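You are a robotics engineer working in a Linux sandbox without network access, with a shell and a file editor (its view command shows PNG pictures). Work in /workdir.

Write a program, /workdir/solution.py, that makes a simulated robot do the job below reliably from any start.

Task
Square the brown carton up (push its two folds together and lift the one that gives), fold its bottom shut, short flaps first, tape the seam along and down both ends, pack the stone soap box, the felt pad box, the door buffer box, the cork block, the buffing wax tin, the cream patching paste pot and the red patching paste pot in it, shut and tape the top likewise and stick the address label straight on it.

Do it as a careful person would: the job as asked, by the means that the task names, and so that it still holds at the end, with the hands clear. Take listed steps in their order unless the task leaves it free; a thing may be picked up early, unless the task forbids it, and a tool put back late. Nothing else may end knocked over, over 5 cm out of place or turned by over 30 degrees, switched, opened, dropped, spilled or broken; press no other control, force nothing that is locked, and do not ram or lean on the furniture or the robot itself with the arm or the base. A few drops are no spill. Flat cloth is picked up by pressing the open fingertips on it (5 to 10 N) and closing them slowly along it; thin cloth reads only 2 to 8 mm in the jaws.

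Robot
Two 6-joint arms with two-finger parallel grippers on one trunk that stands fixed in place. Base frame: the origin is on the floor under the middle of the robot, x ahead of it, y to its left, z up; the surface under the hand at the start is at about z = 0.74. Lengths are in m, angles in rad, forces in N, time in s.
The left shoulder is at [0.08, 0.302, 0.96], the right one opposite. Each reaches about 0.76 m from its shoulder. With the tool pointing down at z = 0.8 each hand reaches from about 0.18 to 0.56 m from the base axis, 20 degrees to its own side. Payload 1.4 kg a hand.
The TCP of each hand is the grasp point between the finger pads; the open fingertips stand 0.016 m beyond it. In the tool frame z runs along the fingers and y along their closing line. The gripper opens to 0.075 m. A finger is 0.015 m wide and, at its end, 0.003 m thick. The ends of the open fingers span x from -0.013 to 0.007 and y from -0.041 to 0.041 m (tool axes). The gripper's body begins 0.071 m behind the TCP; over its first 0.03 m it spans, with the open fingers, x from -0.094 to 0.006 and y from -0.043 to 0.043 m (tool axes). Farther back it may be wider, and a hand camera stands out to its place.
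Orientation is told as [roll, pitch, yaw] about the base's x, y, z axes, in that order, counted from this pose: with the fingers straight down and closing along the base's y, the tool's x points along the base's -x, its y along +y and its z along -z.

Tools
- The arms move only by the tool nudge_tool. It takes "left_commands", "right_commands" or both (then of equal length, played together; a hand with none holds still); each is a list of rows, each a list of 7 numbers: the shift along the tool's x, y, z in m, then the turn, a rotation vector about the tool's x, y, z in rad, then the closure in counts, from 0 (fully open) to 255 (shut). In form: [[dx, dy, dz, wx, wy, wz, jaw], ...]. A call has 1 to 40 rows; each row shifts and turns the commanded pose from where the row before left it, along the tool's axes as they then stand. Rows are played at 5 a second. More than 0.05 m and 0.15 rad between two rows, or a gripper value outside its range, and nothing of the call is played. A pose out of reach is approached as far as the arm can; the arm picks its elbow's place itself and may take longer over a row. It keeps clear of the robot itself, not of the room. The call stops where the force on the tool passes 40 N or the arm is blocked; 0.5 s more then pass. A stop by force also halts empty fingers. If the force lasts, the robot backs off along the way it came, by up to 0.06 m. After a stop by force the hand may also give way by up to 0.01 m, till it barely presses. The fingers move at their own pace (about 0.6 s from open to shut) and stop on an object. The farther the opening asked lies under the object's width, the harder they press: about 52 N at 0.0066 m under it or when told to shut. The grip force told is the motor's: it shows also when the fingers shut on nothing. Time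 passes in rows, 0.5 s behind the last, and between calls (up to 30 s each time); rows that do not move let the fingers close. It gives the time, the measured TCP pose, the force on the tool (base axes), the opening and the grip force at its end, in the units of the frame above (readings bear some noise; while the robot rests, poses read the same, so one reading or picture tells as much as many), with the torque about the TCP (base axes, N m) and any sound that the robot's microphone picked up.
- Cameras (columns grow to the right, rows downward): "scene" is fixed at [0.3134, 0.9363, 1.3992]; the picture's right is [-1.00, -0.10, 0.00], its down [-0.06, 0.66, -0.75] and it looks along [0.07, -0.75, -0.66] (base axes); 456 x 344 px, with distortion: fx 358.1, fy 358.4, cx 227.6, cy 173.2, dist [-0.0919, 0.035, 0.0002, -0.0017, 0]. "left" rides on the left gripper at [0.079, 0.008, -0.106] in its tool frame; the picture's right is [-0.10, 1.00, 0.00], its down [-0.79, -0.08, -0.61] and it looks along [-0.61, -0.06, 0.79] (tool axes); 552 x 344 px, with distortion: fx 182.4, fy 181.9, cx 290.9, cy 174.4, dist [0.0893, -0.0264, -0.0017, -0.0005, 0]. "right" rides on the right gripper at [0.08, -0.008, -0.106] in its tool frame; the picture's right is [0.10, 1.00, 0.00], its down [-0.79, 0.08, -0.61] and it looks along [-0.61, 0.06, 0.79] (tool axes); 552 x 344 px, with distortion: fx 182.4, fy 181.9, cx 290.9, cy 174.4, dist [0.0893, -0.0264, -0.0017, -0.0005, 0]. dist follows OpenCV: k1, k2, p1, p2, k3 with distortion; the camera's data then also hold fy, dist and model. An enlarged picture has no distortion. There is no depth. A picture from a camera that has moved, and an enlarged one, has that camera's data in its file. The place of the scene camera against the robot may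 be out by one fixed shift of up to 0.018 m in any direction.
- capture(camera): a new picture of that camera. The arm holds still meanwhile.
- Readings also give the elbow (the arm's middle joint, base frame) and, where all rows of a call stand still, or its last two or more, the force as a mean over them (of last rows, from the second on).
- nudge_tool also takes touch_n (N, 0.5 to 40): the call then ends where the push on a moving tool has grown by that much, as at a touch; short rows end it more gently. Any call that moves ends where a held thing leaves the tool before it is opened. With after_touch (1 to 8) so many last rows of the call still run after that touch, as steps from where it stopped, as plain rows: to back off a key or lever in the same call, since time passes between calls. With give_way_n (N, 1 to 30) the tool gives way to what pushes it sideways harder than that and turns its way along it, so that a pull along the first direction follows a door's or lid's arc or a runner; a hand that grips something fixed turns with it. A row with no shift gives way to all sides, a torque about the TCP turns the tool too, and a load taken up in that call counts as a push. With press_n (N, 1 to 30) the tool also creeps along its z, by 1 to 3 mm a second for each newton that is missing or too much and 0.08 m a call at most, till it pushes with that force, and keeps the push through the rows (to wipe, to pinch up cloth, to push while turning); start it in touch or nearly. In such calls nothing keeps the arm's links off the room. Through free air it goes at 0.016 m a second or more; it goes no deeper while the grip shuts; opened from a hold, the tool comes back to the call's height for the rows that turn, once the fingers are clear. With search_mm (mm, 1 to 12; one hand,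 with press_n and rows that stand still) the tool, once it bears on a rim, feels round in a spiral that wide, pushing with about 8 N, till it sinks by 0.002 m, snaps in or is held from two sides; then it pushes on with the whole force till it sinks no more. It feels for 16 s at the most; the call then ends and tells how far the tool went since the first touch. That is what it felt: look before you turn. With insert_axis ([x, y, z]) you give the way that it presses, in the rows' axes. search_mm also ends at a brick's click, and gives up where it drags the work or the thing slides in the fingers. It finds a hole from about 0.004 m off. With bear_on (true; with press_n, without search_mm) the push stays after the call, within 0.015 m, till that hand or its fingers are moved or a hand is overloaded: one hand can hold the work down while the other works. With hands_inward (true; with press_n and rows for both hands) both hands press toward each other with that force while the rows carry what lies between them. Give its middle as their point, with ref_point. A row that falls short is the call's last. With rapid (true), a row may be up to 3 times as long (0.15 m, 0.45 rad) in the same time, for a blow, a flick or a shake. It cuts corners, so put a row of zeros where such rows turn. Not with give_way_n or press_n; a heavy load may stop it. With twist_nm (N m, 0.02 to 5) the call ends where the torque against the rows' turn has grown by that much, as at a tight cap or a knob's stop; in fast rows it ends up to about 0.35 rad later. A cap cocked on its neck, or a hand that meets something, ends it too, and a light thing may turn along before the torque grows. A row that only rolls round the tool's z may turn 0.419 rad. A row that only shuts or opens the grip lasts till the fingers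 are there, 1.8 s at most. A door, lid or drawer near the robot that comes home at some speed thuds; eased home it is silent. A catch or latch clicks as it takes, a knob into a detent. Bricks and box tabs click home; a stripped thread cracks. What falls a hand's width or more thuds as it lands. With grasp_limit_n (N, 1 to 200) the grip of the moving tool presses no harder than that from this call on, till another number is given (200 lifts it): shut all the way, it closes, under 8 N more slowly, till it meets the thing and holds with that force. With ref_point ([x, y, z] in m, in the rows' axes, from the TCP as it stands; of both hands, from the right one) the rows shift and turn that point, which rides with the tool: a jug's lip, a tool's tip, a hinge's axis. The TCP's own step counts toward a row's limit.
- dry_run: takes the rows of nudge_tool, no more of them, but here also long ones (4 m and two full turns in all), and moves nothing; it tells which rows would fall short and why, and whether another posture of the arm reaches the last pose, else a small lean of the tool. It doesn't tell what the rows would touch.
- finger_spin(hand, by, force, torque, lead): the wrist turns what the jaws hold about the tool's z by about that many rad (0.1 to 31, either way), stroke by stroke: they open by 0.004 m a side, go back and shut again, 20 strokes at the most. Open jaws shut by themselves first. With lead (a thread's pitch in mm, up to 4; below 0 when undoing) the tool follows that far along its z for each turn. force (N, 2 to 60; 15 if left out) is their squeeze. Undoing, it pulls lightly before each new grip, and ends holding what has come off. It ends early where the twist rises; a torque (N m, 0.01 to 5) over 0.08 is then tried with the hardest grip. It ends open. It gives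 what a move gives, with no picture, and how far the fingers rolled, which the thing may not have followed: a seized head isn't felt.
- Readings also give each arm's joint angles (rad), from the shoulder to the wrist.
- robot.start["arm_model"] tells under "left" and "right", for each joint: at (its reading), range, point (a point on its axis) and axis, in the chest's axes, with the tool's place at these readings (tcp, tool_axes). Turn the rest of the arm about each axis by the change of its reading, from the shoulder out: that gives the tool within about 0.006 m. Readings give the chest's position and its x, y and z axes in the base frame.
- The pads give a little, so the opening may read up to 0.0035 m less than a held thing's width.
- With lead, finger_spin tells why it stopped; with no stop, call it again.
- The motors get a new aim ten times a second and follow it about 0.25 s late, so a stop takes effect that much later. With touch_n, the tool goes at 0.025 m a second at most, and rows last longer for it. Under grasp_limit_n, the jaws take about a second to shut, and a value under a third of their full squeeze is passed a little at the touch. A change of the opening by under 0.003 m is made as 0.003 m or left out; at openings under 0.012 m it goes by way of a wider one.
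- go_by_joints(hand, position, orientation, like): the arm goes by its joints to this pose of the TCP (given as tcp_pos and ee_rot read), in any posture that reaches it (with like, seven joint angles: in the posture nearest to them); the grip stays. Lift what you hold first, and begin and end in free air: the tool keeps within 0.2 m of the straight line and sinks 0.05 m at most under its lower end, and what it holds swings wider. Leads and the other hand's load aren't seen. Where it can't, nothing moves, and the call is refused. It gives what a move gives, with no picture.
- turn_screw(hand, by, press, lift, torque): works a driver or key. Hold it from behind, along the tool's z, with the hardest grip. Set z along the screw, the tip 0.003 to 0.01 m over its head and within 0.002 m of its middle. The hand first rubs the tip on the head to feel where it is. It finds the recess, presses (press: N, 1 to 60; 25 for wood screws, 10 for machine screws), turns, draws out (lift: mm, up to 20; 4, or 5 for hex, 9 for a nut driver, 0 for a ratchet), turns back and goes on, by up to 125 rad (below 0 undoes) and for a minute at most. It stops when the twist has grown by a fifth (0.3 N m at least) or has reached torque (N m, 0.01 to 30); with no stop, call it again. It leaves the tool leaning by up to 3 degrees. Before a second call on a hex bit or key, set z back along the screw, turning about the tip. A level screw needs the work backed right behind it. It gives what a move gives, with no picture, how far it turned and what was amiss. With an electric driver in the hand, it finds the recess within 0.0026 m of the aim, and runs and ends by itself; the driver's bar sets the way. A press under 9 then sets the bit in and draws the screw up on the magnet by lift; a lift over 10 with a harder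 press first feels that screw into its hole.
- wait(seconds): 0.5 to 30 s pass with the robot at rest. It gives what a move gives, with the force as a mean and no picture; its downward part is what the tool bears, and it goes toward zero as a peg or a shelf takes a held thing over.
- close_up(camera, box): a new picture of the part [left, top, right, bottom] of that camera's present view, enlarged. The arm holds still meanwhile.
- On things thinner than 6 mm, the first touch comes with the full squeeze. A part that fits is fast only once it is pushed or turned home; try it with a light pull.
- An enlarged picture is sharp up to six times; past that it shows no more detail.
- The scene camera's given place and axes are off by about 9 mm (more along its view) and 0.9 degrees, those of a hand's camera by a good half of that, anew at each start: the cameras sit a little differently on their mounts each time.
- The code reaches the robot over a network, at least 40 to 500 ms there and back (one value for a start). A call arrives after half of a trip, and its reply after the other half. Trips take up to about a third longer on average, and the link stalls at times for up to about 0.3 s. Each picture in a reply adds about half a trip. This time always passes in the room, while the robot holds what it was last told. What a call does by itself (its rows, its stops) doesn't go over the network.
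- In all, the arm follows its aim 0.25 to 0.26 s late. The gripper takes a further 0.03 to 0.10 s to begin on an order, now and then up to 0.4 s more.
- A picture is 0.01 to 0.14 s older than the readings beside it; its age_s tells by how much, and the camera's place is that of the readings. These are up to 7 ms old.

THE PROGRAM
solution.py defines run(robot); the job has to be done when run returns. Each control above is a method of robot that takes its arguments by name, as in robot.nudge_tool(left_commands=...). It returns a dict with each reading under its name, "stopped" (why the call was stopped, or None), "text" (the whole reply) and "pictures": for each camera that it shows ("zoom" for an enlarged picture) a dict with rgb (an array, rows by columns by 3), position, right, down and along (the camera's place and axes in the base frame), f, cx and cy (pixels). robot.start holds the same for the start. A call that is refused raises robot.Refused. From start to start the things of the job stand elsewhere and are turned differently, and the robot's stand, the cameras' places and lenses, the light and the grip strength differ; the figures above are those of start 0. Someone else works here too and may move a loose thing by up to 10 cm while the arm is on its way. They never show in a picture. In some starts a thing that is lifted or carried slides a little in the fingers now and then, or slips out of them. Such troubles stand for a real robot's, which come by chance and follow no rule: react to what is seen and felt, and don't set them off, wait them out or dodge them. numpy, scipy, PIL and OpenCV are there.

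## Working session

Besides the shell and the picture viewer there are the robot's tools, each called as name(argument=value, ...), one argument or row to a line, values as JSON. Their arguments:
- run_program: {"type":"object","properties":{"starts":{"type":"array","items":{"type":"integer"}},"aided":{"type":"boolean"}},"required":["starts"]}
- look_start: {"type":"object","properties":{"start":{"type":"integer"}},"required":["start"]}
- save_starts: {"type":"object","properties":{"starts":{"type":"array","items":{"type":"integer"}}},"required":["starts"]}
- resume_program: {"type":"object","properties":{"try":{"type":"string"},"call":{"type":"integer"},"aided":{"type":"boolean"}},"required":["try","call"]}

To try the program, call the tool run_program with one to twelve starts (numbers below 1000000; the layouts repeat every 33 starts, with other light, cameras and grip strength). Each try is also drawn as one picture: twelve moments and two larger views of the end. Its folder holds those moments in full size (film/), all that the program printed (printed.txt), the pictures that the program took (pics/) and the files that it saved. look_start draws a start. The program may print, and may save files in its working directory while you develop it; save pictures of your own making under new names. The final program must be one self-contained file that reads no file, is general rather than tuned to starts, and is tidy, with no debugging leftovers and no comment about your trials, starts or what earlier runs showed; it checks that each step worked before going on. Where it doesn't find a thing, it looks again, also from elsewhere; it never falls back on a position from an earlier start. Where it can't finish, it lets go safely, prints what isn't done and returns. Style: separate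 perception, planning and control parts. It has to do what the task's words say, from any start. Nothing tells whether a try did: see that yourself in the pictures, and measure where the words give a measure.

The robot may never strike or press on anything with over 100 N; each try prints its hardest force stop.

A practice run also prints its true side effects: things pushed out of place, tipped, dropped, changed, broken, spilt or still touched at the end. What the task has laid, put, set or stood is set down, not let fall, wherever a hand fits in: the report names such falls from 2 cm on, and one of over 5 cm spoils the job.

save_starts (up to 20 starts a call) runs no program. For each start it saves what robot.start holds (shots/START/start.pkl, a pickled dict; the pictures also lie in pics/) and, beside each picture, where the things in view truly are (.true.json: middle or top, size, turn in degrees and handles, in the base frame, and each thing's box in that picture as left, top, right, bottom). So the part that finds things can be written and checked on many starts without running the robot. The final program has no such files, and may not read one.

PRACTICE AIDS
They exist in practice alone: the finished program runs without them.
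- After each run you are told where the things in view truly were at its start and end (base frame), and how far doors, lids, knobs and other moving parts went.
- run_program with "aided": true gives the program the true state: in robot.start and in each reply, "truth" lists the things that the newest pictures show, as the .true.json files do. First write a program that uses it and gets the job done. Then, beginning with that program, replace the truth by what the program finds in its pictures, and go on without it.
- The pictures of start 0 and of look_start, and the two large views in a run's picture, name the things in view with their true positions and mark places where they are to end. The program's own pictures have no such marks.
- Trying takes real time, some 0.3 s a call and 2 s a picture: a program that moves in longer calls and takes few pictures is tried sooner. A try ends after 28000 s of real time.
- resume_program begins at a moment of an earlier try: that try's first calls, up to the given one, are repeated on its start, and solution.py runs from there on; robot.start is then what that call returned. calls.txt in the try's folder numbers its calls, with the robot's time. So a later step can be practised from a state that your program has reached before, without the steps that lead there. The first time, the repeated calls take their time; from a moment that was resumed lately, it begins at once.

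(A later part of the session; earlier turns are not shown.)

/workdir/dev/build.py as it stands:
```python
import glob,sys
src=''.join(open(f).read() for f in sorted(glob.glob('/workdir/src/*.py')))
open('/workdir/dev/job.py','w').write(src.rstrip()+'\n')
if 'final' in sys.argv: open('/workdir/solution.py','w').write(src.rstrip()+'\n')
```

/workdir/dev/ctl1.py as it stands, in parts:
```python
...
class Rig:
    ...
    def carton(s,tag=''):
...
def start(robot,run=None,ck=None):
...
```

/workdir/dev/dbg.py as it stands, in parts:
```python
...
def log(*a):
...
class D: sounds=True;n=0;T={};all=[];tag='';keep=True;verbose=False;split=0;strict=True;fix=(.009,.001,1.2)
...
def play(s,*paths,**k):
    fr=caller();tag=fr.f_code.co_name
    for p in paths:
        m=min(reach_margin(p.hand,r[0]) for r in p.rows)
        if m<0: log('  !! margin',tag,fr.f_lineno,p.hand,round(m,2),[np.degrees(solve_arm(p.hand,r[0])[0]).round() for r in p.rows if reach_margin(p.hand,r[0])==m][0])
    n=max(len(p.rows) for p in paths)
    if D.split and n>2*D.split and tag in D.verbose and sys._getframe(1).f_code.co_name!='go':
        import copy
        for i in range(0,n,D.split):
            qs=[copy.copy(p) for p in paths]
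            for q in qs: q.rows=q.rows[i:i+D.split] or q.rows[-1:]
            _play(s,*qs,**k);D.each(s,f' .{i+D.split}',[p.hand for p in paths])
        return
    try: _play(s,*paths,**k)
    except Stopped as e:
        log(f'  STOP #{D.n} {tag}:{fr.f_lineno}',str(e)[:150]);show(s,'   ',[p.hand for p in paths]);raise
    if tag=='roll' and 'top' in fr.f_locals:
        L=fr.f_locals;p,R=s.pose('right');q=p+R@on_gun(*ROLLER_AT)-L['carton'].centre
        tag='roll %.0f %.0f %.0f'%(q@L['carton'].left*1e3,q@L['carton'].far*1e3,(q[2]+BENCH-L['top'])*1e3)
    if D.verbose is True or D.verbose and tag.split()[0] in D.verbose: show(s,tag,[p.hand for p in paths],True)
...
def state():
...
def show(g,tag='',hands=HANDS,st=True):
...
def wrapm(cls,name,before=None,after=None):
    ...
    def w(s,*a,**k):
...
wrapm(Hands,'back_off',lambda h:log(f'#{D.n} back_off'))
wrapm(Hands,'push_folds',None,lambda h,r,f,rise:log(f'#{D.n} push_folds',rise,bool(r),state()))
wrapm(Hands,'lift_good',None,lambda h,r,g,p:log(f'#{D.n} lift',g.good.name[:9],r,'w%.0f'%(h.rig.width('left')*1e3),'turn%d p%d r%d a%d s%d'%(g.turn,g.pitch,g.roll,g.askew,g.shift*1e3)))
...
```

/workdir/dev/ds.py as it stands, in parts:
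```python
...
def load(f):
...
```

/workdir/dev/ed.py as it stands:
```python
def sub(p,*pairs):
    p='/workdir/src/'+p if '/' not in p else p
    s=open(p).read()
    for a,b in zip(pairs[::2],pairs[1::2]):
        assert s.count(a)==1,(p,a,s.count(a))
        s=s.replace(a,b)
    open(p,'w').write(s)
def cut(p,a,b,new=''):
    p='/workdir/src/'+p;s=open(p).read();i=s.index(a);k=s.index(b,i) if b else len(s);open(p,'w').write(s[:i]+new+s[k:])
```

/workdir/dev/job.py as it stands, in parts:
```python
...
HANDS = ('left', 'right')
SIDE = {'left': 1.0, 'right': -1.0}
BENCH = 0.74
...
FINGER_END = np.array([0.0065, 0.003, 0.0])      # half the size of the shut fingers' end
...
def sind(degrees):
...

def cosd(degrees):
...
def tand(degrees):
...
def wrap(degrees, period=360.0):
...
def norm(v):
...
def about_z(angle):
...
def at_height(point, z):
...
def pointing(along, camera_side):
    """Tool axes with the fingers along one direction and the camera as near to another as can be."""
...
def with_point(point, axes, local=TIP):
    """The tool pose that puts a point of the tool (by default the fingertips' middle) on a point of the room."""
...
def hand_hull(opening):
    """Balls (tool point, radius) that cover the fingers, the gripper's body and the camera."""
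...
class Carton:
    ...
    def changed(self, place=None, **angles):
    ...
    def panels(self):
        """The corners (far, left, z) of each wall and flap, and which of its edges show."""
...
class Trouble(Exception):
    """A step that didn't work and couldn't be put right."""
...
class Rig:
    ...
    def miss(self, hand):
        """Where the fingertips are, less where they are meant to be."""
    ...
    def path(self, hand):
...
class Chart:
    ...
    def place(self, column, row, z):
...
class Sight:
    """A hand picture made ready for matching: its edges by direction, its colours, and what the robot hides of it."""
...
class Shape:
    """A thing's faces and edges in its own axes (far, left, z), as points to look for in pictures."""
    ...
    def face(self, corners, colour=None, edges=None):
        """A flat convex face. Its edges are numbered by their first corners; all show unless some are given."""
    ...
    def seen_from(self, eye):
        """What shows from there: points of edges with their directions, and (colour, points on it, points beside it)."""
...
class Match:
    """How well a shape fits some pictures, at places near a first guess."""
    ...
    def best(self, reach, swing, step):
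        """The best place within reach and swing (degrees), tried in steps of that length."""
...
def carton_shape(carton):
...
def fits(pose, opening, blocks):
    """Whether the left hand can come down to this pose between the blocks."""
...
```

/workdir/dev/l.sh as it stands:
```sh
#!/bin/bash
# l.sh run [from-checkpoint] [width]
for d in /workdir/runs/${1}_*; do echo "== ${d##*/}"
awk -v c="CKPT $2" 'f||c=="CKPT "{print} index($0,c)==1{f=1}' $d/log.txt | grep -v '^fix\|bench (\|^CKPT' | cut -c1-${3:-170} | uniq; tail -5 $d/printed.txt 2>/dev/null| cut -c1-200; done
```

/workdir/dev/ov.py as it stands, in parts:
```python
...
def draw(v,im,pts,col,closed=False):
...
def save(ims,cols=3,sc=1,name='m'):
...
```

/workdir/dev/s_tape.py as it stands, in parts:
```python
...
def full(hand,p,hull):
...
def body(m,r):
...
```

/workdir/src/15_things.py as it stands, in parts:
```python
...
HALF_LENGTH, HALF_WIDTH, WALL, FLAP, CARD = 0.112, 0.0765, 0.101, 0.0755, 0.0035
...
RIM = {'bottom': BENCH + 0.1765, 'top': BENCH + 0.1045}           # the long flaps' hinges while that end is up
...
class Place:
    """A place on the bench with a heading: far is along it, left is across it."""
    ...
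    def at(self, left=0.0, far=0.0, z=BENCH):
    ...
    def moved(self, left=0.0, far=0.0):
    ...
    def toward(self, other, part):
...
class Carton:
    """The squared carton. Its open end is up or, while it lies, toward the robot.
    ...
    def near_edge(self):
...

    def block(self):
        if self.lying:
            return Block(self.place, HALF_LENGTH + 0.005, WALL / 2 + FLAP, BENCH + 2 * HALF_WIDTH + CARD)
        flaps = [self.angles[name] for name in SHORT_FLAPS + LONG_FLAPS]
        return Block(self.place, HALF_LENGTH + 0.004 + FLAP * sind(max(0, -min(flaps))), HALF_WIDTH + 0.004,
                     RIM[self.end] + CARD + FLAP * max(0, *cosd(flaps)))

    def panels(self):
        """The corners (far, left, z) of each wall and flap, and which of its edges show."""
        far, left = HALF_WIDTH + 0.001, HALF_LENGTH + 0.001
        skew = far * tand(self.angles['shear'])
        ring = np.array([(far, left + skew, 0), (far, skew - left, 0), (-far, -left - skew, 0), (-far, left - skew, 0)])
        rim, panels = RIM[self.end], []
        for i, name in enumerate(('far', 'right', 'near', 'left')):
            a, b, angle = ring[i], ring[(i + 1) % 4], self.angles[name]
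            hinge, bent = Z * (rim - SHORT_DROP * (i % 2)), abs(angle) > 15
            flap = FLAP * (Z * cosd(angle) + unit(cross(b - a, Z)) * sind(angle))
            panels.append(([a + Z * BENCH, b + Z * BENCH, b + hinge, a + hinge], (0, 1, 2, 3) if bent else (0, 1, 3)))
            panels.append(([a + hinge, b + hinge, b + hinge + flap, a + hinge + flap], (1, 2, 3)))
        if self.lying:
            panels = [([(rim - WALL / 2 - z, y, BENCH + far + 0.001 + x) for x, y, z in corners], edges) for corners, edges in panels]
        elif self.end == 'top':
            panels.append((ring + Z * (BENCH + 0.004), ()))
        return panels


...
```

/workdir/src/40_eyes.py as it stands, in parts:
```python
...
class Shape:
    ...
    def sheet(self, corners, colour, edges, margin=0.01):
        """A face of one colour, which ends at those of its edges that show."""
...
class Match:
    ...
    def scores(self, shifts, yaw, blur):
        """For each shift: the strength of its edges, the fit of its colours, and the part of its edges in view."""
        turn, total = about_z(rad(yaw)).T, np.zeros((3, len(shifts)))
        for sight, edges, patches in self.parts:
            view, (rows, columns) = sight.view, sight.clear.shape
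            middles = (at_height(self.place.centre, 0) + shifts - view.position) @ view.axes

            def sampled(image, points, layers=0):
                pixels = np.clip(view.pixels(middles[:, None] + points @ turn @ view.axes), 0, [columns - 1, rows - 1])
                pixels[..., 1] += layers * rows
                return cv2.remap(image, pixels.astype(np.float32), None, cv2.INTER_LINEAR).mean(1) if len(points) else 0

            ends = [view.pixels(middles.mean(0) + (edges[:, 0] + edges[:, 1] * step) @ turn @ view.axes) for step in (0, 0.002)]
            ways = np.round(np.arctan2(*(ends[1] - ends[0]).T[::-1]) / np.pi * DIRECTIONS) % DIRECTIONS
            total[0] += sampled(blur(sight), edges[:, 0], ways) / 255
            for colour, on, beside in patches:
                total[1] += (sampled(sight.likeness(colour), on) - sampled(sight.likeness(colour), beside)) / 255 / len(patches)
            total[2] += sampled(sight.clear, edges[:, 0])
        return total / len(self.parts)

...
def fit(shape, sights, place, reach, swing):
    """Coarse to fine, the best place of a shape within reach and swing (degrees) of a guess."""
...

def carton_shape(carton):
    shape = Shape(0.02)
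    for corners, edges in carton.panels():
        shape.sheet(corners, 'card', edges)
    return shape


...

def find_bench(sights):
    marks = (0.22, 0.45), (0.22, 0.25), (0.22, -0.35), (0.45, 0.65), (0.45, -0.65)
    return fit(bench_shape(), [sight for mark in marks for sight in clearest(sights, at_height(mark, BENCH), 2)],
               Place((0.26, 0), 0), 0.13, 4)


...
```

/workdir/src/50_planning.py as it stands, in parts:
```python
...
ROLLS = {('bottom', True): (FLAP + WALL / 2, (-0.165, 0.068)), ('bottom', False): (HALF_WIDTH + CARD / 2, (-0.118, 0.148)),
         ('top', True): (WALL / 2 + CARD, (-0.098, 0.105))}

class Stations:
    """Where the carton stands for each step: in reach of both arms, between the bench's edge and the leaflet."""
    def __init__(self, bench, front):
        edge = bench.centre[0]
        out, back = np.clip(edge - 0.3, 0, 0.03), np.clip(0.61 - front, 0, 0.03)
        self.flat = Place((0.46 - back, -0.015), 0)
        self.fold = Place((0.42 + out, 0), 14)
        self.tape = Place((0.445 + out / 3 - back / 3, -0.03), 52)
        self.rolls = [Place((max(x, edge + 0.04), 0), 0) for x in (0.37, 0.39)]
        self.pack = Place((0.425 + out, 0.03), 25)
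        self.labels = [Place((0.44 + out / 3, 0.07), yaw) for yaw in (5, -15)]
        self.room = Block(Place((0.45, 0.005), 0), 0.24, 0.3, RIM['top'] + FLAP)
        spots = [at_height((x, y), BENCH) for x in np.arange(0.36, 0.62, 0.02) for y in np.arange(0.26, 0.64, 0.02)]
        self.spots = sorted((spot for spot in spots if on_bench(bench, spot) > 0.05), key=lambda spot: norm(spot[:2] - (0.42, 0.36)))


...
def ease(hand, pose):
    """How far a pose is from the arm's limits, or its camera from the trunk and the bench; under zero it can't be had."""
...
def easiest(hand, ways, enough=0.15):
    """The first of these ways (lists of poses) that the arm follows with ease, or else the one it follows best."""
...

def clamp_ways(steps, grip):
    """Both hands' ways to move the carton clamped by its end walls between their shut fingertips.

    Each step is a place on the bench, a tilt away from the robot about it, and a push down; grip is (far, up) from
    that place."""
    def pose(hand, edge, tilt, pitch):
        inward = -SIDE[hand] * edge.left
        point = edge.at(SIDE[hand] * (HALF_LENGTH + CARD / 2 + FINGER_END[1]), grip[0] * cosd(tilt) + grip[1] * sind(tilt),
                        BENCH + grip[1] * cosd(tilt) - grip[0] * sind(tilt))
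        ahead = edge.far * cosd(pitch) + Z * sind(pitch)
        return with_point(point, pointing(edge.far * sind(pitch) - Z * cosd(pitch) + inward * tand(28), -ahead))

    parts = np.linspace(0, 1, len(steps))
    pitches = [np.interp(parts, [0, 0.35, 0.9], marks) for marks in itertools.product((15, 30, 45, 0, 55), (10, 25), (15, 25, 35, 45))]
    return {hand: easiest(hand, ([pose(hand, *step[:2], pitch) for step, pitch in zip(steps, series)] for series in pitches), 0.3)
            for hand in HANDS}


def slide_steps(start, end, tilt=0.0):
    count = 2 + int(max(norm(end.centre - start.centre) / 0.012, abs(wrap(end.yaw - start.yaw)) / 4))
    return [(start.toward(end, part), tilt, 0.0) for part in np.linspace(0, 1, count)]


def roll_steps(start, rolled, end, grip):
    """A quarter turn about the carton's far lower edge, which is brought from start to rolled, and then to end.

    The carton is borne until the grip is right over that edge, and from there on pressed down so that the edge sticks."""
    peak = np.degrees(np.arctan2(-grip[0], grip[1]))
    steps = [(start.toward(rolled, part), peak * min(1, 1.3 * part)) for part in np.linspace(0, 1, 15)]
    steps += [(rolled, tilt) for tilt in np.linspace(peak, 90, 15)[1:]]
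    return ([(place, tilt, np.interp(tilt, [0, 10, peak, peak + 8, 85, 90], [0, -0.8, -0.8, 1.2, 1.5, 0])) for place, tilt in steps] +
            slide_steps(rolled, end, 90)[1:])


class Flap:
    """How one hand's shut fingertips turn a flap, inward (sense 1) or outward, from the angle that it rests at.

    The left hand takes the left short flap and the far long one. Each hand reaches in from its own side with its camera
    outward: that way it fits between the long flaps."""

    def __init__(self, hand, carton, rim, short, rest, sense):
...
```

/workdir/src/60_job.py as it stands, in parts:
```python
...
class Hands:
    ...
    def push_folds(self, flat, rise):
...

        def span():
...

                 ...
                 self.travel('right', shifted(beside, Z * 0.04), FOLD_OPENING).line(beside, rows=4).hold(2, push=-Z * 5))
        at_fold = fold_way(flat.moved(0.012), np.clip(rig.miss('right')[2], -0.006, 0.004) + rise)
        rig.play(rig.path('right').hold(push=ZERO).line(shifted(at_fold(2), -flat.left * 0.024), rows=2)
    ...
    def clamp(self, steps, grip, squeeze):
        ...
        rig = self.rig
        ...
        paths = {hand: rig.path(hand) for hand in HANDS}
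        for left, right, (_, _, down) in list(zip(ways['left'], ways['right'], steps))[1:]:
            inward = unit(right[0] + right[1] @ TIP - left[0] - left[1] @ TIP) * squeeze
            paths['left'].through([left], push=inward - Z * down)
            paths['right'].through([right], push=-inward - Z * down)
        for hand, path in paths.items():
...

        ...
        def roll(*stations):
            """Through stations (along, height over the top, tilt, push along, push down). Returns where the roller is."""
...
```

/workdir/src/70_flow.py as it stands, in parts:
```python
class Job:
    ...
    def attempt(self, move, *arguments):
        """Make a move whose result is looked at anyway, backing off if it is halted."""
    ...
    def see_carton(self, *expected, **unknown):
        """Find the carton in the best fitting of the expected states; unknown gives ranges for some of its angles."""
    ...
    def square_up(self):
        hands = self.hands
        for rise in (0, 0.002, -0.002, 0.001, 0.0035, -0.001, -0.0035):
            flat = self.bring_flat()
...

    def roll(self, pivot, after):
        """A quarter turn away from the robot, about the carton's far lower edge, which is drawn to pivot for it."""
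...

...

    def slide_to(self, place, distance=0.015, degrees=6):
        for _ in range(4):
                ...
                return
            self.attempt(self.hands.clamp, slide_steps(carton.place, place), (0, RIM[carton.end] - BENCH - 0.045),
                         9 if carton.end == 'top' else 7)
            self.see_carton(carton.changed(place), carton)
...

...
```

```bash
cd /workdir; dev/l.sh 086
```

```text
== 086_start51
#120 t=238 clamp L[406,219,868] e[-3,-1,-3] F[-4,-1,0] w0 R[440,-84,876] e[5,4,5] F[-6,-2,-1] w0 |[468,68,742] y-85 t0
#121 t=239 clamp L[403,205,818] e[-7,0,-4] F[-1,1,3] w0 R[436,-68,826] e[2,5,4] F[0,-1,1] w0 |[468,68,742] y-85 t0
#122 t=240 clamp L[407,204,820] e[-3,0,-2] F[-4,2,1] w0 R[435,-71,822] e[1,2,1] F[1,0,2] w0 |[468,68,742] y-85 t0
#123 t=241 clamp L[411,205,822] e[0,0,0] F[-6,1,1] w0 R[434,-73,820] e[0,0,-1] F[1,1,2] w0 |[468,68,742] y-85 t0
 .3 [ 41  66 118] [  46   68 -114] [-1 -1  0] [-3  0  2] |[468, 68, 742] y-85 t0
 .6 [ 42  67 113] [  45   69 -108] [ 0 -6  1] [-1  6  3] |[469, 68, 742] y-85 t0
 .9 [ 42  67 113] [  45   69 -108] [ 0 -6  1] [-2  6  3] |[469, 68, 742] y-85 t0
 .3 [ 45  72 113] [  44   74 -109] [ 2 -7 -1] [1 5 1] W=93.5 |[436, 53, 776] y-87 t14
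 .6 [ 46  72 114] [  44   74 -107] [ 3 -6  0] [0 5 2] W=95.3 |[410, 38, 810] y-89 t31
 .9 [ 49  71 114] [  40   74 -108] [ 2 -6  3] [-3  5 -1] W=96.2 |[399, 25, 832] y-92 t42
 .12 [ 46  67 117] [  44   76 -104] [ 0 -7 -3] [-4  4  2] W=96.4 |[377, 4, 836] y-93 t47
 .15 [ 46  70 117] [  43   76 -105] [ 1 -5  0] [-5  6  2] W=96.6 |[350, -4, 837] y-94 t47
 .18 [ 43  68 118] [  44   78 -105] [-3 -5 -2] [-6  7  5] W=95.2 |[355, -4, 840] y-93 t52
 .21 [ 40  66 119] [  38   82 -103] [-3 -4 -2] [-2  7  6] W=95.4 |[362, -4, 843] y-94 t56
 .24 [ 40  66 119] [  37   82 -103] [-3 -5  2] [-2  7  6] W=95.6 |[369, -4, 847] y-94 t62
 .27 [ 37  66 120] [  35   82 -101] [ 1 -6  6] [ 3  7 10] W=96.6 |[380, -6, 854] y-94 t68
 .30 [ 37  62 120] [  35   81 -100] [ 7 -4  6] [-1  8 11] W=97.0 |[374, -10, 854] y-90 t69
 .33 [ 37  63 120] [  34   82 -100] [ 8 -4  6] [-1  7 10] W=97.0 |[361, -18, 854] y-83 t69
 .36 [ 34  61 121] [  31   81 -101] [ 6 -3  4] [-2  5  9] W=97.0 |[362, -18, 854] y-83 t67
 .39 [ 35 -34 127] [  45    7 -121] [-3 -2 -4] [-1  5  6] |[422, -3, 866] y-85 t90
 .42 [ 80 -32 136] [  79    7 -133] [ 1 -3  1] [-2  4  0] |[422, -3, 866] y-85 t90
 .45 [ 99 -32 139] [ 103    9 -134] [ 1 -3  0] [-1  5  4] |[422, -3, 866] y-85 t90
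```

```bash
cd /workdir/dev; cat > t.py <<'E'
from ed import *
cut('50_planning.py','def clamp_ways(','class Flap','''def clamp_ways(steps, grip):
    """Both hands' ways to move the carton clamped by its end walls between their shut fingertips.

    Each step is a place on the bench, a tilt away from the robot about it, and a lift; grip is (far, up) from that place."""
    def pose(hand, edge, tilt, lift, pitch):
        inward = -SIDE[hand] * edge.left
        point = edge.at(SIDE[hand] * (HALF_LENGTH + CARD / 2 + FINGER_END[1]), grip[0] * cosd(tilt) + grip[1] * sind(tilt),
                        BENCH + lift + grip[1] * cosd(tilt) - grip[0] * sind(tilt))
        ahead = edge.far * cosd(pitch) + Z * sind(pitch)
        return with_point(point, pointing(edge.far * sind(pitch) - Z * cosd(pitch) + inward * tand(28), -ahead))

    parts = np.linspace(0, 1, len(steps))
    pitches = [np.interp(parts, [0, 0.35, 0.9], marks) for marks in itertools.product((15, 30, 45, 0, 55), (10, 25), (15, 25, 35, 45))]
    return {hand: easiest(hand, ([pose(hand, *step, pitch) for step, pitch in zip(steps, series)] for series in pitches), 0.3)
            for hand in HANDS}


def slide_steps(start, end):
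    """The soft arms take most of the carton's weight, or it would tip instead of sliding."""
    count = 2 + int(max(norm(end.centre - start.centre) / 0.012, abs(wrap(end.yaw - start.yaw)) / 4))
    return ([(start, 0, lift) for lift in (0, 0.008)] + [(start.toward(end, part), 0, 0.017) for part in np.linspace(0, 1, count)] +
            [(end, 0, lift) for lift in (0.017, 0.008, 0)])


def roll_steps(start, end, grip):
    """A quarter turn about the carton's far lower edge, which goes from start to end.

    The carton is lifted until it hangs over that edge, and then rolled on while the edge is pressed on the bench."""
    peak = np.degrees(np.arctan2(-grip[0], grip[1]))
    steps = [(start.toward(end.moved(0, -0.012), part), peak * min(1, 1.5 * part), 0.035 * part) for part in np.linspace(0, 1, 16)]
    steps += [(end.moved(0, -0.012 * part), peak, 0.035 * part) for part in (1, 0.75, 0.5, 0.25)]
    return steps + [(end, tilt, np.interp(tilt - peak, [0, 10], [0, -0.01])) for tilt in np.linspace(peak, 90, 13)]


''')
sub('50_planning.py',"(-0.098, 0.105))","(-0.098, 0.09))","""        self.rolls = [Place((max(x, edge + 0.04), 0), 0) for x in (0.37, 0.39)]
""","""        self.lying = Place((max(0.37, edge + 0.04) + FLAP + WALL / 2, 0), 0)
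""")
sub('60_job.py',"for left, right, (_, _, down) in list(zip(ways['left'], ways['right'], steps))[1:]:","for left, right in zip(ways['left'][1:], ways['right'][1:]):","push=inward - Z * down)","push=inward)","push=-inward - Z * down)","push=-inward)",
"-0.006, 0.004) + rise)","-0.006, 0.004) + 0.002 + rise)")
cut('70_flow.py','    def roll(self','    def slide_to','''    def roll(self, after):
        """A quarter turn away from the robot."""
        for _ in range(3):
            edge, grip = ROLLS[self.carton.end, self.carton.lying]
            steps = roll_steps(self.carton.place.moved(0, edge), after.place.moved(0, after.near_edge()), grip)
            self.attempt(self.hands.clamp, steps, grip, self.carton.bears())
            self.see_carton(after, self.carton, shear=(-20, 10))
            if self.carton.lying == after.lying:
                return
        raise Trouble("the carton can't be turned over")

    def stand_up(self):
        self.roll(Carton(self.stations.fold, 'bottom', False))

    def turn_over(self):
        self.roll(Carton(self.stations.lying, 'top', True))
        self.roll(Carton(self.stations.pack, 'top', False))

''')
sub('70_flow.py',"""(0, RIM[carton.end] - BENCH - 0.045),
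                         9 if carton.end == 'top' else 7)""","""(0, RIM[carton.end] - BENCH - 0.045), carton.bears())""",
"(0, 0.002, -0.002, 0.001, 0.0035, -0.001, -0.0035)","(0, 0.002, -0.002, 0.001, -0.0035, -0.001, 0.0035)")
sub('15_things.py',"""    def block(self):
        if self.lying:""",'''    def bears(self):
        """How hard it is clamped: while it is an open tube, more would squash it flat again."""
        if self.end == 'bottom':
            return 7 if self.angles['left'] > 45 else 5
        return 7 if self.lying else 9

    def block(self):
        if self.lying:''')
sub('./dbg.py',"wrapm(Hands,'push_folds',None,lambda h,r,f,rise:log(f'#{D.n} push_folds',rise,bool(r),state()))","wrapm(Hands,'push_folds',None,lambda h,r,f,rise:log(f'#{D.n} push_folds',rise,bool(r),*D.pf,state()))",
"""    if tag=='roll' and""","""    if tag=='push_folds':
        L=fr.f_locals
        if 'at_fold' not in L: D.pf=['z%.1f'%(s.miss('right')[2]*1e3)]
        elif s.arms['right'].push.any(): D.pf.append('%s s%.0f'%((s.miss('right')*1e3).round().astype(int),L['span']()*1e3))
    if tag=='roll' and""")
E
python3 t.py; python3 build.py; python3 dryall.py 0 10 6 7; cat > t.py <<'E'
from dryall import *
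for edge_ in(.24,.343):
  st=Stations(Place((edge_,0),0),9)
  for a,b in((Carton(Place((.46,.06),0),'bottom',True),Carton(st.fold,'bottom',False)),(Carton(st.tape,'bottom',False),Carton(st.lying,'top',True)),(Carton(st.lying,'top',True),Carton(st.pack,'top',False))):
        e,grip=ROLLS[a.end,a.lying];w=clamp_ways(roll_steps(a.place.moved(0,e),b.place.moved(0,b.near_edge()),grip),grip);o=[]
        for h in HANDS:
            e=[ease(h,p) for p in w[h]];bb=[body(*[a[:-2] for a in full(h,p,hand_hull(0))]) for p in w[h]]
            o.append('%.2f@%d body %.3f pitch %s'%(min(e),np.argmin(e),min(bb),[int(np.degrees(np.arctan2(w[h][i][1][0,2],-w[h][i][1][2,2]))) for i in(0,12,30)]))
        print(edge_,grip,o)
E
python3 t.py
```

```text
0  770s cpu4 (305,-390,70.0) {'lay_label:1987 hands': 0.009, 'lay_label:1990 hands': -0.013, 'lay_label:1991 hands': -0.005}
10  758s cpu5 (410,-540,40.0) {'lay_label:1990 hands': -0.02, 'lay_label:1991 reach': -0.026, 'lay_label:1991 hands': -0.01}
6  783s cpu5 (275,-390,60.0) {}
7  769s cpu6 (350,-345,30.0) {}
0.24 (-0.165, 0.068) ['0.73@20 body 0.083 pitch [14, 15, 21]', '0.48@11 body 0.139 pitch [15, 4, 7]']
0.24 (-0.118, 0.148) ['0.43@0 body 0.065 pitch [30, 15, 14]', '0.41@11 body 0.135 pitch [1, 4, 15]']
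0.24 (-0.098, 0.09) ['0.27@20 body 0.037 pitch [14, 19, 25]', '0.50@11 body 0.174 pitch [15, 0, 0]']
0.343 (-0.165, 0.068) ['0.72@10 body 0.101 pitch [14, 15, 21]', '0.42@11 body 0.142 pitch [15, 4, 7]']
0.343 (-0.118, 0.148) ['0.45@0 body 0.073 pitch [30, 15, 14]', '0.38@11 body 0.145 pitch [1, 4, 15]']
0.343 (-0.098, 0.09) ['0.49@20 body 0.059 pitch [14, 19, 25]', '0.42@11 body 0.188 pitch [15, 0, 9]']
```

```bash
cd /workdir/dev; cat > cf.py <<'E'
from ov import *
def loadfit(f):
    c0,a,c,names,tones_,T,fix=pickle.load(open(f,'rb'));d=os.path.dirname(os.path.dirname(f))
    return c0,a,c,[Sight(pickle.load(open(f'{d}/{n}.pkl','rb'))[0],t) for n,t in zip(names,tones_)],T
def overlay(shape,s,place):
    v=s.view;im=v.rgb.copy();R=about_z(rad(place.yaw));o=at_height(place.centre,0)
    e,pt=shape.seen_from(R.T@(v.position-o))
    for p,d in e: draw(v,im,[o+R@(p-d*shape.spacing*.25),o+R@(p+d*shape.spacing*.25)],(0,255,255))
    return im[::-1,::-1].copy()
E
cat > t.py <<'E'
from cf import *
f=glob.glob('../runs/085_start44/v/fit_146*.pk')[0];c0,a,c,S,T=loadfit(f)
names=('far','right','near','left')
def flap_shape(c,name,which):
    sh=Shape(.012);k=2*names.index(name)+1
    for i,(corners,edges) in enumerate(c.panels()): sh.face(corners,None,which if i==k else ())
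    return sh
for name in SHORT_FLAPS:
  for which in((2,),(0,),(1,3)):
    o=[]
    for an in range(0,120,10):
        t=c.changed(left=90,right=90).changed(**{name:an});m=Match(flap_shape(t,name,which),S,t.place);fd=m.best(0,0,.002);o.append('%.2f/%d'%(fd.edges,sum(len(p[1]) for p in m.parts)))
    print(name,which,*o)
t=c.changed(left=92,right=92);save([overlay(carton_shape(t),s,t.place) for s in S],2)
E
python3 t.py 2>&1 | tail -12
```

```text
left (2,) 0.11/25 0.15/25 0.15/24 0.19/22 0.10/20 0.21/18 0.14/16 0.25/14 0.01/12 0.52/12 -0.06/12 -0.03/12
left (0,) 0.42/13 0.42/13 0.42/13 0.42/13 0.42/13 0.42/13 0.42/13 0.42/13 0.42/13 0.42/13 0.42/13 0.42/13
left (1, 3) 0.49/23 0.48/23 0.35/23 0.26/22 0.26/22 0.22/22 0.16/21 0.23/20 0.38/18 0.28/18 0.18/18 0.14/18
right (2,) 0.11/26 0.12/25 0.10/24 0.10/22 0.08/21 0.12/18 0.09/17 0.21/16 0.16/16 0.59/16 0.10/16 0.11/16
right (0,) 0.46/22 0.46/22 0.46/22 0.46/22 0.46/22 0.46/22 0.46/22 0.46/22 0.46/22 0.46/22 0.46/22 0.46/22
right (1, 3) 0.52/24 0.44/24 0.38/21 0.31/20 0.28/20 0.23/19 0.22/18 0.18/18 0.33/17 0.51/17 0.42/17 0.25/18
```

View /workdir/tmp/m.png

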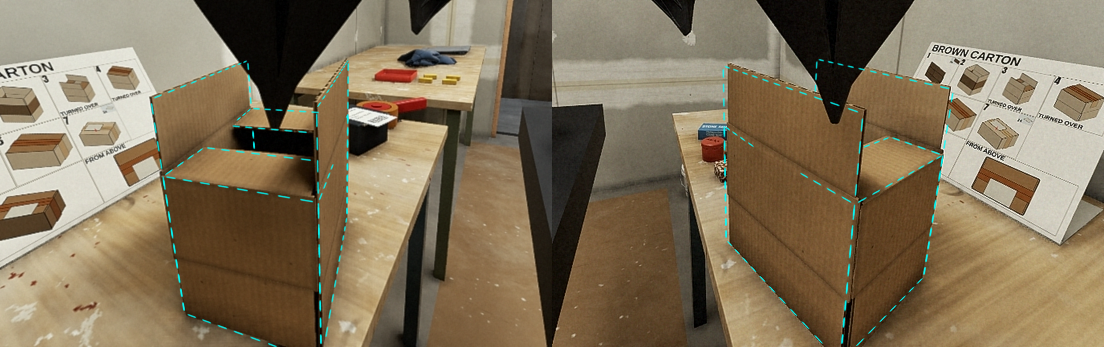

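```bash
cd /workdir/dev; cat > t.py <<'E'
from ed import *
sub('15_things.py',"""        \"\"\"The corners (far, left, z) of each wall and flap, and which of its edges show.\"\"\"""","""        \"\"\"Each wall and flap: its name, its corners (far, left, z), and which of its edges show.\"\"\"""",
"panels.append(([a + Z * BENCH,","panels.append(('wall', [a + Z * BENCH,","panels.append(([a + hinge,","panels.append((name, [a + hinge,",
"""            panels = [([(rim - WALL / 2 - z, y, BENCH + far + 0.001 + x) for x, y, z in corners], edges) for corners, edges in panels]
""","""            panels = [(name, [(rim - WALL / 2 - z, y, BENCH + far + 0.001 + x) for x, y, z in corners], edges)
                      for name, corners, edges in panels]
""","panels.append((ring + Z","panels.append(('floor', ring + Z")
cut('40_eyes.py','def carton_shape(','def find_bench','''def carton_shape(carton, flap=None):
    """The whole carton, or only the free edge of one flap, as far as the rest lets that be seen."""
    shape = Shape(0.012 if flap else 0.02)
    for name, corners, edges in carton.panels():
        if flap:
            shape.face(corners, None, (2,) if name == flap else ())
        else:
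            shape.sheet(corners, 'card', edges)
    return shape


def fit_carton(carton, sights, reach, swing, unknown):
    """The carton as these pictures show it, and how well it fits. unknown gives a range for some of its angles."""
    def best_angle(name, angles, blur):
        trials = [carton.changed(**{name: angle}) for angle in angles]
        return max(trials, key=lambda trial: Match(carton_shape(trial, name != 'shear' and name), sights, trial.place).best(0, 0, blur).score)

    for _ in range(2):
        carton = carton.changed(fit(carton_shape(carton), sights, carton.place, reach, swing).place)
        for name, (low, high) in unknown.items():
            carton = best_angle(name, np.linspace(low, high, 2 + int((high - low) / 3)), 0.004)
            carton = best_angle(name, carton.angles[name] + np.linspace(-2, 2, 5), 0.002)
        reach, swing = 0.008, 3
    found = fit(carton_shape(carton), sights, carton.place, 0.004, 2)
    return carton.changed(found.place), found


''')
sub('40_eyes.py',"""            view, (rows, columns) = sight.view, sight.clear.shape
            middles""","""            view, (rows, columns) = sight.view, sight.clear.shape
            middles""")
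E
python3 t.py; python3 build.py; cat > t.py <<'E'
from cf import *
for f in sorted(glob.glob('../runs/085_*/v/fit_*.pk')):
    c0,a,c,S,T=loadfit(f)
    if 'left' in a[2]:
        t=time.process_time();c,fd=job.fit_carton(c0,S,*a);print(f[8:],c.angles,'%.2f %.1fs'%(fd.edges,time.process_time()-t),[T[k]['now'] for k in('left bottom flap','right bottom flap')])
E
python3 t.py 2>&1 | tail -12 | sed 's/np.float64//g'
```

```text
085_start49/v/fit_150_1.pk {'shear': (-0.9090909090909101), 'left': (76.66666666666667), 'right': (4.948717948717949), 'far': 0.0, 'near': 0.0} 0.25 1.3s [0.4, 0.7]
085_start49/v/fit_150_2.pk {'shear': (-0.9090909090909101), 'left': (19.641025641025642), 'right': (32.43589743589744), 'far': 0.0, 'near': 0.0} 0.34 1.7s [0.4, 0.7]
085_start49/v/fit_153_3.pk {'shear': (-0.9090909090909101), 'left': (2.0), 'right': (93.35897435897436), 'far': 0.0, 'near': 0.0} 0.18 1.2s [0.4, 0.7]
085_start49/v/fit_153_4.pk {'shear': (-0.9090909090909101), 'left': (4.897435897435898), 'right': (45.23076923076923), 'far': 0.0, 'near': 0.0} 0.45 1.5s [0.4, 0.7]
085_start49/v/fit_156_5.pk {'shear': (-0.9090909090909101), 'left': (108.10256410256412), 'right': (32.43589743589744), 'far': 0.0, 'near': 0.0} 0.19 1.2s [0.4, 0.7]
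085_start49/v/fit_156_6.pk {'shear': (-0.9090909090909101), 'left': (2.948717948717949), 'right': (92.41025641025641), 'far': 0.0, 'near': 0.0} 0.42 1.6s [0.4, 0.7]
085_start55/v/fit_165_1.pk {'shear': (-0.9090909090909101), 'left': (25.53846153846154), 'right': (66.87179487179488), 'far': 0.0, 'near': 0.0} 0.20 1.3s [1.2, 1.1]
085_start55/v/fit_165_2.pk {'shear': (-0.9090909090909101), 'left': (9.794871794871796), 'right': (37.333333333333336), 'far': 0.0, 'near': 0.0} 0.37 1.7s [1.2, 1.1]
085_start55/v/fit_168_3.pk {'shear': (-0.9090909090909101), 'left': (11.794871794871796), 'right': (17.692307692307693), 'far': 0.0, 'near': 0.0} 0.26 1.1s [1.2, 1.1]
085_start55/v/fit_168_4.pk {'shear': (-0.9090909090909101), 'left': (-1.0), 'right': (44.23076923076923), 'far': 0.0, 'near': 0.0} 0.35 1.5s [1.2, 1.1]
085_start55/v/fit_171_5.pk {'shear': (-0.9090909090909101), 'left': (0.0), 'right': (107.15384615384616), 'far': 0.0, 'near': 0.0} 0.26 1.2s [1.2, 1.1]
085_start55/v/fit_171_6.pk {'shear': (-0.9090909090909101), 'left': (89.46153846153847), 'right': (44.23076923076923), 'far': 0.0, 'near': 0.0} 0.31 1.6s [1.2, 1.1]
```

```bash
cd /workdir/dev; sed -i 's/085_\*/085_start44/' t.py; python3 t.py 2>&1 | sed 's/np.float64//g' | cut -c1-150; cat > ../solution.py <<'E'
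import sys; sys.path.insert(0,'/workdir/dev')
from dbg import *
def run(robot):
    steps(robot,0,7)
E
```

```text
085_start44/v/fit_146_1.pk {'shear': (-0.9090909090909101), 'left': (64.87179487179488), 'right': (89.46153846153847), 'far': 0.0, 'near': 0.0} 0.53 1
085_start44/v/fit_162_1.pk {'shear': (-0.9090909090909101), 'left': (66.87179487179488), 'right': (90.41025641025641), 'far': 0.0, 'near': 0.0} 0.54 1
```

run_program(
  starts=[60,62,59,65],
  aided=true,
)

```text
start 60: the program ran to its end; ended at 378 s after 194 calls; force stops 0; side effects: none; picture: runs/087_start60/film.png
truly, at the start (base frame, m): brown carton middle [0.291, 0.113, 0.742], turned -83.0 degrees; stone soap box middle [0.261, 0.385, 0.754], turned 4.0 degrees; brown carton inside top [0.247, 0.107, 0.818], turned -83.0 degrees; felt pad box middle [0.371, 0.475, 0.756], turned -180.0 degrees; door buffer box middle [0.573, 0.276, 0.752], turned -149.0 degrees; cork block middle [0.47, 0.251, 0.753], turned 97.0 degrees; buffing wax tin middle [0.277, 0.286, 0.755], turned 90.0 degrees; patching paste pot middle [0.429, 0.345, 0.76], turned 127.0 degrees; patching paste pot middle [0.54, 0.44, 0.76], turned -111.0 degrees; address label middle [0.5, -0.427, 0.815], turned -83.0 degrees; brown carton back wall middle [0.31, -0.036, 0.751], turned to 178.0 degrees (shut 90.0, open 0.0); brown carton back bottom flap middle [0.222, -0.047, 0.751], turned to 0.0 degrees (shut 90.0, open 0.0); brown carton front bottom flap middle [0.203, 0.102, 0.742], turned to 0.0 degrees (shut 90.0, open 0.0); brown carton left wall middle [0.287, 0.147, 0.748], turned to 2.0 degrees (shut 90.0, open 0.0); brown carton right wall middle [0.314, -0.071, 0.744], turned to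 2.0 degrees (shut 90.0, open 0.0); brown carton left bottom flap middle [0.203, 0.137, 0.748], turned to 0.0 degrees (shut 90.0, open 0.0)
truly, at the end (base frame, m): brown carton middle [0.368, -0.11, 0.866], turned -44.0 degrees; stone soap box middle [0.261, 0.385, 0.754], turned 4.0 degrees; brown carton inside top [0.421, -0.055, 0.911], turned -44.0 degrees; felt pad box middle [0.371, 0.475, 0.756], turned -180.0 degrees; door buffer box middle [0.573, 0.276, 0.752], turned -149.0 degrees; buffing wax tin middle [0.277, 0.286, 0.755], turned 90.0 degrees; patching paste pot middle [0.429, 0.345, 0.76], turned 127.0 degrees; address label middle [0.5, -0.427, 0.815], turned -83.0 degrees; brown carton front bottom flap middle [0.368, -0.109, 0.955], turned to 1.0 degrees (shut 90.0, open 0.0); brown carton left bottom flap middle [0.368, -0.004, 0.911], turned to 93.1 degrees (shut 90.0, open 0.0); brown carton left wall middle [0.342, 0.023, 0.866], turned to 89.0 degrees (shut 90.0, open 0.0); brown carton right bottom flap middle [0.475, -0.106, 0.911], turned to 93.2 degrees (shut 90.0, open 0.0); brown carton back bottom flap middle [0.476, -0.001, 0.955], turned to 0.0 degrees (shut 90.0, open 0.0); brown carton front top flap middle [0.368, -0.11, 0.778], turned to 0.3 degrees (shut 90.0, open 0.0); brown carton right wall middle [0.502, -0.133, 0.866], turned to 89.0 degrees (shut 90.0, open 0.0); brown carton left top flap middle [0.341, 0.023, 0.782], turned to -0.7 degrees (shut 90.0, open 0.0)
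truly, parts that move: brown carton back wall turns from 90 (shut) to 0 (open) degrees: 178 at the start, 45 to 178 on the way, 90.5 at the end; brown carton back bottom flap turns from 90 (shut) to 0 (open) degrees: 0 at the start, 0 to 0 on the way, 0 at the end; brown carton front bottom flap turns from 90 (shut) to 0 (open) degrees: 0 at the start, 0 to 1.1 on the way, 1 at the end; brown carton left wall turns from 90 (shut) to 0 (open) degrees: 2 at the start, 2 to 135 on the way, 89 at the end; brown carton right wall turns from 90 (shut) to 0 (open) degrees: 2 at the start, 2 to 135 on the way, 89 at the end; brown carton left bottom flap turns from 90 (shut) to 0 (open) degrees: 0 at the start, 0 to 154 on the way, 93.1 at the end; brown carton left top flap turns from 90 (shut) to 0 (open) degrees: 0 at the start, -0.7 to 0 on the way, -0.7 at the end; brown carton front top flap turns from 90 (shut) to 0 (open) degrees: 0 at the start, -1.3 to 0.3 on the way, 0.3 at the end

start 62: the program ran to its end; ended at 304 s after 162 calls; force stops 0; side effects: none; picture: runs/087_start62/film.png
truly, at the start (base frame, m): stone soap box middle [0.406, 0.541, 0.754], turned -98.0 degrees; brown carton inside top [0.437, 0.229, 0.818], turned -76.0 degrees; felt pad box middle [0.479, 0.542, 0.756], turned 102.0 degrees; door buffer box middle [0.641, 0.327, 0.752], turned -178.0 degrees; cork block middle [0.628, 0.492, 0.753], turned 6.0 degrees; buffing wax tin middle [0.354, 0.397, 0.755], turned 94.0 degrees; patching paste pot middle [0.274, 0.32, 0.76], turned -70.0 degrees; patching paste pot middle [0.461, 0.433, 0.76], turned 145.0 degrees; address label middle [0.461, -0.348, 0.815], turned -99.0 degrees; brown carton back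 bottom flap middle [0.431, 0.073, 0.751], turned to 0.0 degrees (shut 90.0, open 0.0); brown carton front bottom flap middle [0.394, 0.219, 0.742], turned to 0.0 degrees (shut 90.0, open 0.0); brown carton left bottom flap middle [0.39, 0.254, 0.748], turned to 0.0 degrees (shut 90.0, open 0.0); brown carton back wall middle [0.517, 0.095, 0.751], turned to 178.0 degrees (shut 90.0, open 0.0); red tape gun middle [0.454, -0.169, 0.769], turned 7.0 degrees; brown carton left wall middle [0.472, 0.274, 0.748], turned to 2.0 degrees (shut 90.0, open 0.0); brown carton back top flap middle [0.603, 0.116, 0.751], turned to 0.0 degrees (shut 90.0, open 0.0)
truly, at the end (base frame, m): brown carton middle [0.393, -0.077, 0.866], turned 11.0 degrees; stone soap box middle [0.406, 0.541, 0.754], turned -98.0 degrees; brown carton inside top [0.378, -0.002, 0.911], turned 11.0 degrees; felt pad box middle [0.479, 0.542, 0.756], turned 102.0 degrees; door buffer box middle [0.641, 0.327, 0.752], turned -178.0 degrees; cork block middle [0.628, 0.492, 0.753], turned 6.0 degrees; buffing wax tin middle [0.354, 0.397, 0.755], turned 94.0 degrees; patching paste pot middle [0.274, 0.32, 0.76], turned -70.0 degrees; patching paste pot middle [0.461, 0.433, 0.76], turned 145.0 degrees; address label middle [0.461, -0.348, 0.815], turned -99.0 degrees; brown carton left bottom flap middle [0.325, -0.034, 0.951], turned to 0.8 degrees (shut 90.0, open 0.0); brown carton front bottom flap middle [0.393, -0.078, 0.955], turned to -1.0 degrees (shut 90.0, open 0.0); brown carton left wall middle [0.325, -0.034, 0.866], turned to 45.2 degrees (shut 90.0, open 0.0); brown carton back bottom flap middle [0.475, 0.051, 0.955], turned to 0.2 degrees (shut 90.0, open 0.0); brown carton back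 wall middle [0.475, 0.052, 0.866], turned to 134.8 degrees (shut 90.0, open 0.0); brown carton right bottom flap middle [0.543, 0.008, 0.951], turned to 1.1 degrees (shut 90.0, open 0.0)
truly, parts that move: brown carton back bottom flap turns from 90 (shut) to 0 (open) degrees: 0 at the start, -1.9 to 0.5 on the way, 0.2 at the end; brown carton front bottom flap turns from 90 (shut) to 0 (open) degrees: 0 at the start, -4.1 to 0.9 on the way, -1 at the end; brown carton left bottom flap turns from 90 (shut) to 0 (open) degrees: 0 at the start, 0 to 5.1 on the way, 0.8 at the end; brown carton back wall turns from 90 (shut) to 0 (open) degrees: 178 at the start, 45 to 178 on the way, 134.8 at the end; brown carton left wall turns from 90 (shut) to 0 (open) degrees: 2 at the start, 2 to 135 on the way, 45.2 at the end; brown carton back top flap turns from 90 (shut) to 0 (open) degrees: 0 at the start, 0 to 0 on the way, 0 at the end; brown carton left top flap turns from 90 (shut) to 0 (open) degrees: 0 at the start, 0 to 0 on the way, -0 at the end; brown carton front top flap turns from 90 (shut) to 0 (open) degrees: 0 at the start, -0.2 to 0 on the way, -0.2 at the end

start 59: the program ran to its end; ended at 398 s after 183 calls; force stops 0; side effects: none; picture: runs/087_start59/film.png
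truly, at the start (base frame, m): brown carton middle [0.482, 0.172, 0.742], turned -79.0 degrees; stone soap box middle [0.424, 0.471, 0.754], turned -107.0 degrees; brown carton inside top [0.438, 0.164, 0.818], turned -79.0 degrees; felt pad box middle [0.643, 0.578, 0.756], turned 151.0 degrees; door buffer box middle [0.765, 0.362, 0.752], turned -149.0 degrees; cork block middle [0.695, 0.274, 0.753], turned -109.0 degrees; buffing wax tin middle [0.423, 0.36, 0.755], turned -133.0 degrees; patching paste pot middle [0.543, 0.387, 0.76], turned 120.0 degrees; patching paste pot middle [0.687, 0.196, 0.76], turned 70.0 degrees; address label middle [0.669, -0.354, 0.815], turned -74.0 degrees; brown carton back bottom flap middle [0.422, 0.008, 0.751], turned to 0.0 degrees (shut 90.0, open 0.0); brown carton front bottom flap middle [0.395, 0.156, 0.742], turned to 0.0 degrees (shut 90.0, open 0.0); brown carton left bottom flap middle [0.392, 0.191, 0.748], turned to 0.0 degrees (shut 90.0, open 0.0); brown carton back wall middle [0.51, 0.025, 0.751], turned to 178.0 degrees (shut 90.0, open 0.0); brown carton left wall middle [0.476, 0.207, 0.748], turned to 2.0 degrees (shut 90.0, open 0.0); brown carton left top flap middle [0.559, 0.222, 0.748], turned to 0.0 degrees (shut 90.0, open 0.0)
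truly, at the end (base frame, m): brown carton middle [0.347, -0.073, 0.866], turned -54.0 degrees; stone soap box middle [0.424, 0.471, 0.754], turned -107.0 degrees; brown carton inside top [0.41, -0.029, 0.911], turned -54.0 degrees; felt pad box middle [0.643, 0.578, 0.756], turned 151.0 degrees; door buffer box middle [0.765, 0.362, 0.752], turned -149.0 degrees; cork block middle [0.695, 0.274, 0.753], turned -109.0 degrees; buffing wax tin middle [0.423, 0.36, 0.755], turned -133.0 degrees; patching paste pot middle [0.543, 0.387, 0.76], turned 120.0 degrees; patching paste pot middle [0.497, 0.443, 0.76], turned 95.0 degrees; address label middle [0.669, -0.354, 0.815], turned -74.0 degrees; brown carton front bottom flap middle [0.347, -0.074, 0.955], turned to -1.3 degrees (shut 90.0, open 0.0); brown carton left bottom flap middle [0.367, 0.028, 0.911], turned to 92.9 degrees (shut 90.0, open 0.0); brown carton left wall middle [0.347, 0.06, 0.866], turned to 87.4 degrees (shut 90.0, open 0.0); brown carton right bottom flap middle [0.456, -0.09, 0.912], turned to 91.9 degrees (shut 90.0, open 0.0); brown carton back bottom flap middle [0.477, 0.011, 0.955], turned to -1.2 degrees (shut 90.0, open 0.0); brown carton right wall middle [0.477, -0.122, 0.866], turned to 87.4 degrees (shut 90.0, open 0.0)
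truly, parts that move: brown carton back bottom flap turns from 90 (shut) to 0 (open) degrees: 0 at the start, -1.8 to 0 on the way, -1.2 at the end; brown carton front bottom flap turns from 90 (shut) to 0 (open) degrees: 0 at the start, -1.5 to 0.1 on the way, -1.3 at the end; brown carton left bottom flap turns from 90 (shut) to 0 (open) degrees: 0 at the start, 0 to 153.6 on the way, 92.9 at the end; brown carton back wall turns from 90 (shut) to 0 (open) degrees: 178 at the start, 45 to 178 on the way, 87.6 at the end; brown carton left wall turns from 90 (shut) to 0 (open) degrees: 2 at the start, 2 to 135 on the way, 87.4 at the end; brown carton left top flap turns from 90 (shut) to 0 (open) degrees: 0 at the start, 0 to 0 on the way, 0 at the end; brown carton front top flap turns from 90 (shut) to 0 (open) degrees: 0 at the start, 0 to 0.6 on the way, 0.6 at the end; brown carton right bottom flap turns from 90 (shut) to 0 (open) degrees: -0 at the start, -0 to 152.5 on the way, 91.9 at the end

start 65: the program ran to its end; ended at 423 s after 176 calls; force stops 0; side effects: none; picture: runs/087_start65/film.png
truly, at the start (base frame, m): brown carton middle [0.396, 0.081, 0.742], turned -110.0 degrees; stone soap box middle [0.32, 0.477, 0.754], turned 38.0 degrees; brown carton inside top [0.354, 0.096, 0.818], turned -110.0 degrees; felt pad box middle [0.533, 0.27, 0.756], turned 67.0 degrees; door buffer box middle [0.46, 0.515, 0.752], turned 64.0 degrees; cork block middle [0.658, 0.309, 0.753], turned -55.0 degrees; buffing wax tin middle [0.294, 0.293, 0.755], turned -113.0 degrees; patching paste pot middle [0.383, 0.318, 0.76], turned 152.0 degrees; patching paste pot middle [0.612, 0.094, 0.76], turned 44.0 degrees; address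 label middle [0.447, -0.459, 0.815], turned -67.0 degrees; brown carton back bottom flap middle [0.261, -0.03, 0.751], turned to 0.0 degrees (shut 90.0, open 0.0); brown carton back wall middle [0.345, -0.06, 0.751], turned to 178.0 degrees (shut 90.0, open 0.0); brown carton front bottom flap middle [0.312, 0.111, 0.742], turned to 0.0 degrees (shut 90.0, open 0.0); brown carton back top flap middle [0.429, -0.09, 0.751], turned to 0.0 degrees (shut 90.0, open 0.0); brown carton left bottom flap middle [0.328, 0.143, 0.748], turned to 0.0 degrees (shut 90.0, open 0.0); brown carton left wall middle [0.408, 0.114, 0.748], turned to 2.0 degrees (shut 90.0, open 0.0)
truly, at the end (base frame, m): brown carton middle [0.344, -0.017, 0.866], turned -75.0 degrees; stone soap box middle [0.32, 0.477, 0.754], turned 38.0 degrees; brown carton inside top [0.418, 0.003, 0.911], turned -75.0 degrees; felt pad box middle [0.439, 0.357, 0.756], turned -60.0 degrees; door buffer box middle [0.46, 0.515, 0.752], turned 64.0 degrees; cork block middle [0.658, 0.309, 0.753], turned -55.0 degrees; buffing wax tin middle [0.294, 0.293, 0.755], turned -113.0 degrees; patching paste pot middle [0.383, 0.318, 0.76], turned 152.0 degrees; patching paste pot middle [0.356, 0.397, 0.76], turned 84.0 degrees; address label middle [0.447, -0.459, 0.815], turned -67.0 degrees; brown carton front bottom flap middle [0.345, -0.017, 0.955], turned to 0.9 degrees (shut 90.0, open 0.0); brown carton left bottom flap middle [0.399, 0.072, 0.91], turned to 94.7 degrees (shut 90.0, open 0.0); brown carton left wall middle [0.391, 0.109, 0.866], turned to 88.4 degrees (shut 90.0, open 0.0); brown carton right bottom flap middle [0.439, -0.07, 0.911], turned to 93.5 degrees (shut 90.0, open 0.0); brown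 carton right wall middle [0.447, -0.108, 0.866], turned to 88.4 degrees (shut 90.0, open 0.0); brown carton back bottom flap middle [0.494, 0.018, 0.955], turned to 0.1 degrees (shut 90.0, open 0.0)
truly, parts that move: brown carton back bottom flap turns from 90 (shut) to 0 (open) degrees: 0 at the start, 0 to 0.1 on the way, 0.1 at the end; brown carton back wall turns from 90 (shut) to 0 (open) degrees: 178 at the start, 45 to 178 on the way, 91.6 at the end; brown carton front bottom flap turns from 90 (shut) to 0 (open) degrees: 0 at the start, 0 to 1 on the way, 0.9 at the end; brown carton back top flap turns from 90 (shut) to 0 (open) degrees: 0 at the start, 0 to 0 on the way, 0 at the end; brown carton left bottom flap turns from 90 (shut) to 0 (open) degrees: 0 at the start, 0 to 155.5 on the way, 94.7 at the end; brown carton left wall turns from 90 (shut) to 0 (open) degrees: 2 at the start, 2 to 135 on the way, 88.4 at the end; brown carton right top flap turns from 90 (shut) to 0 (open) degrees: -0 at the start, -1.1 to -0 on the way, -1 at the end; brown carton left top flap turns from 90 (shut) to 0 (open) degrees: 0 at the start, 0 to 0 on the way, -0 at the end
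```

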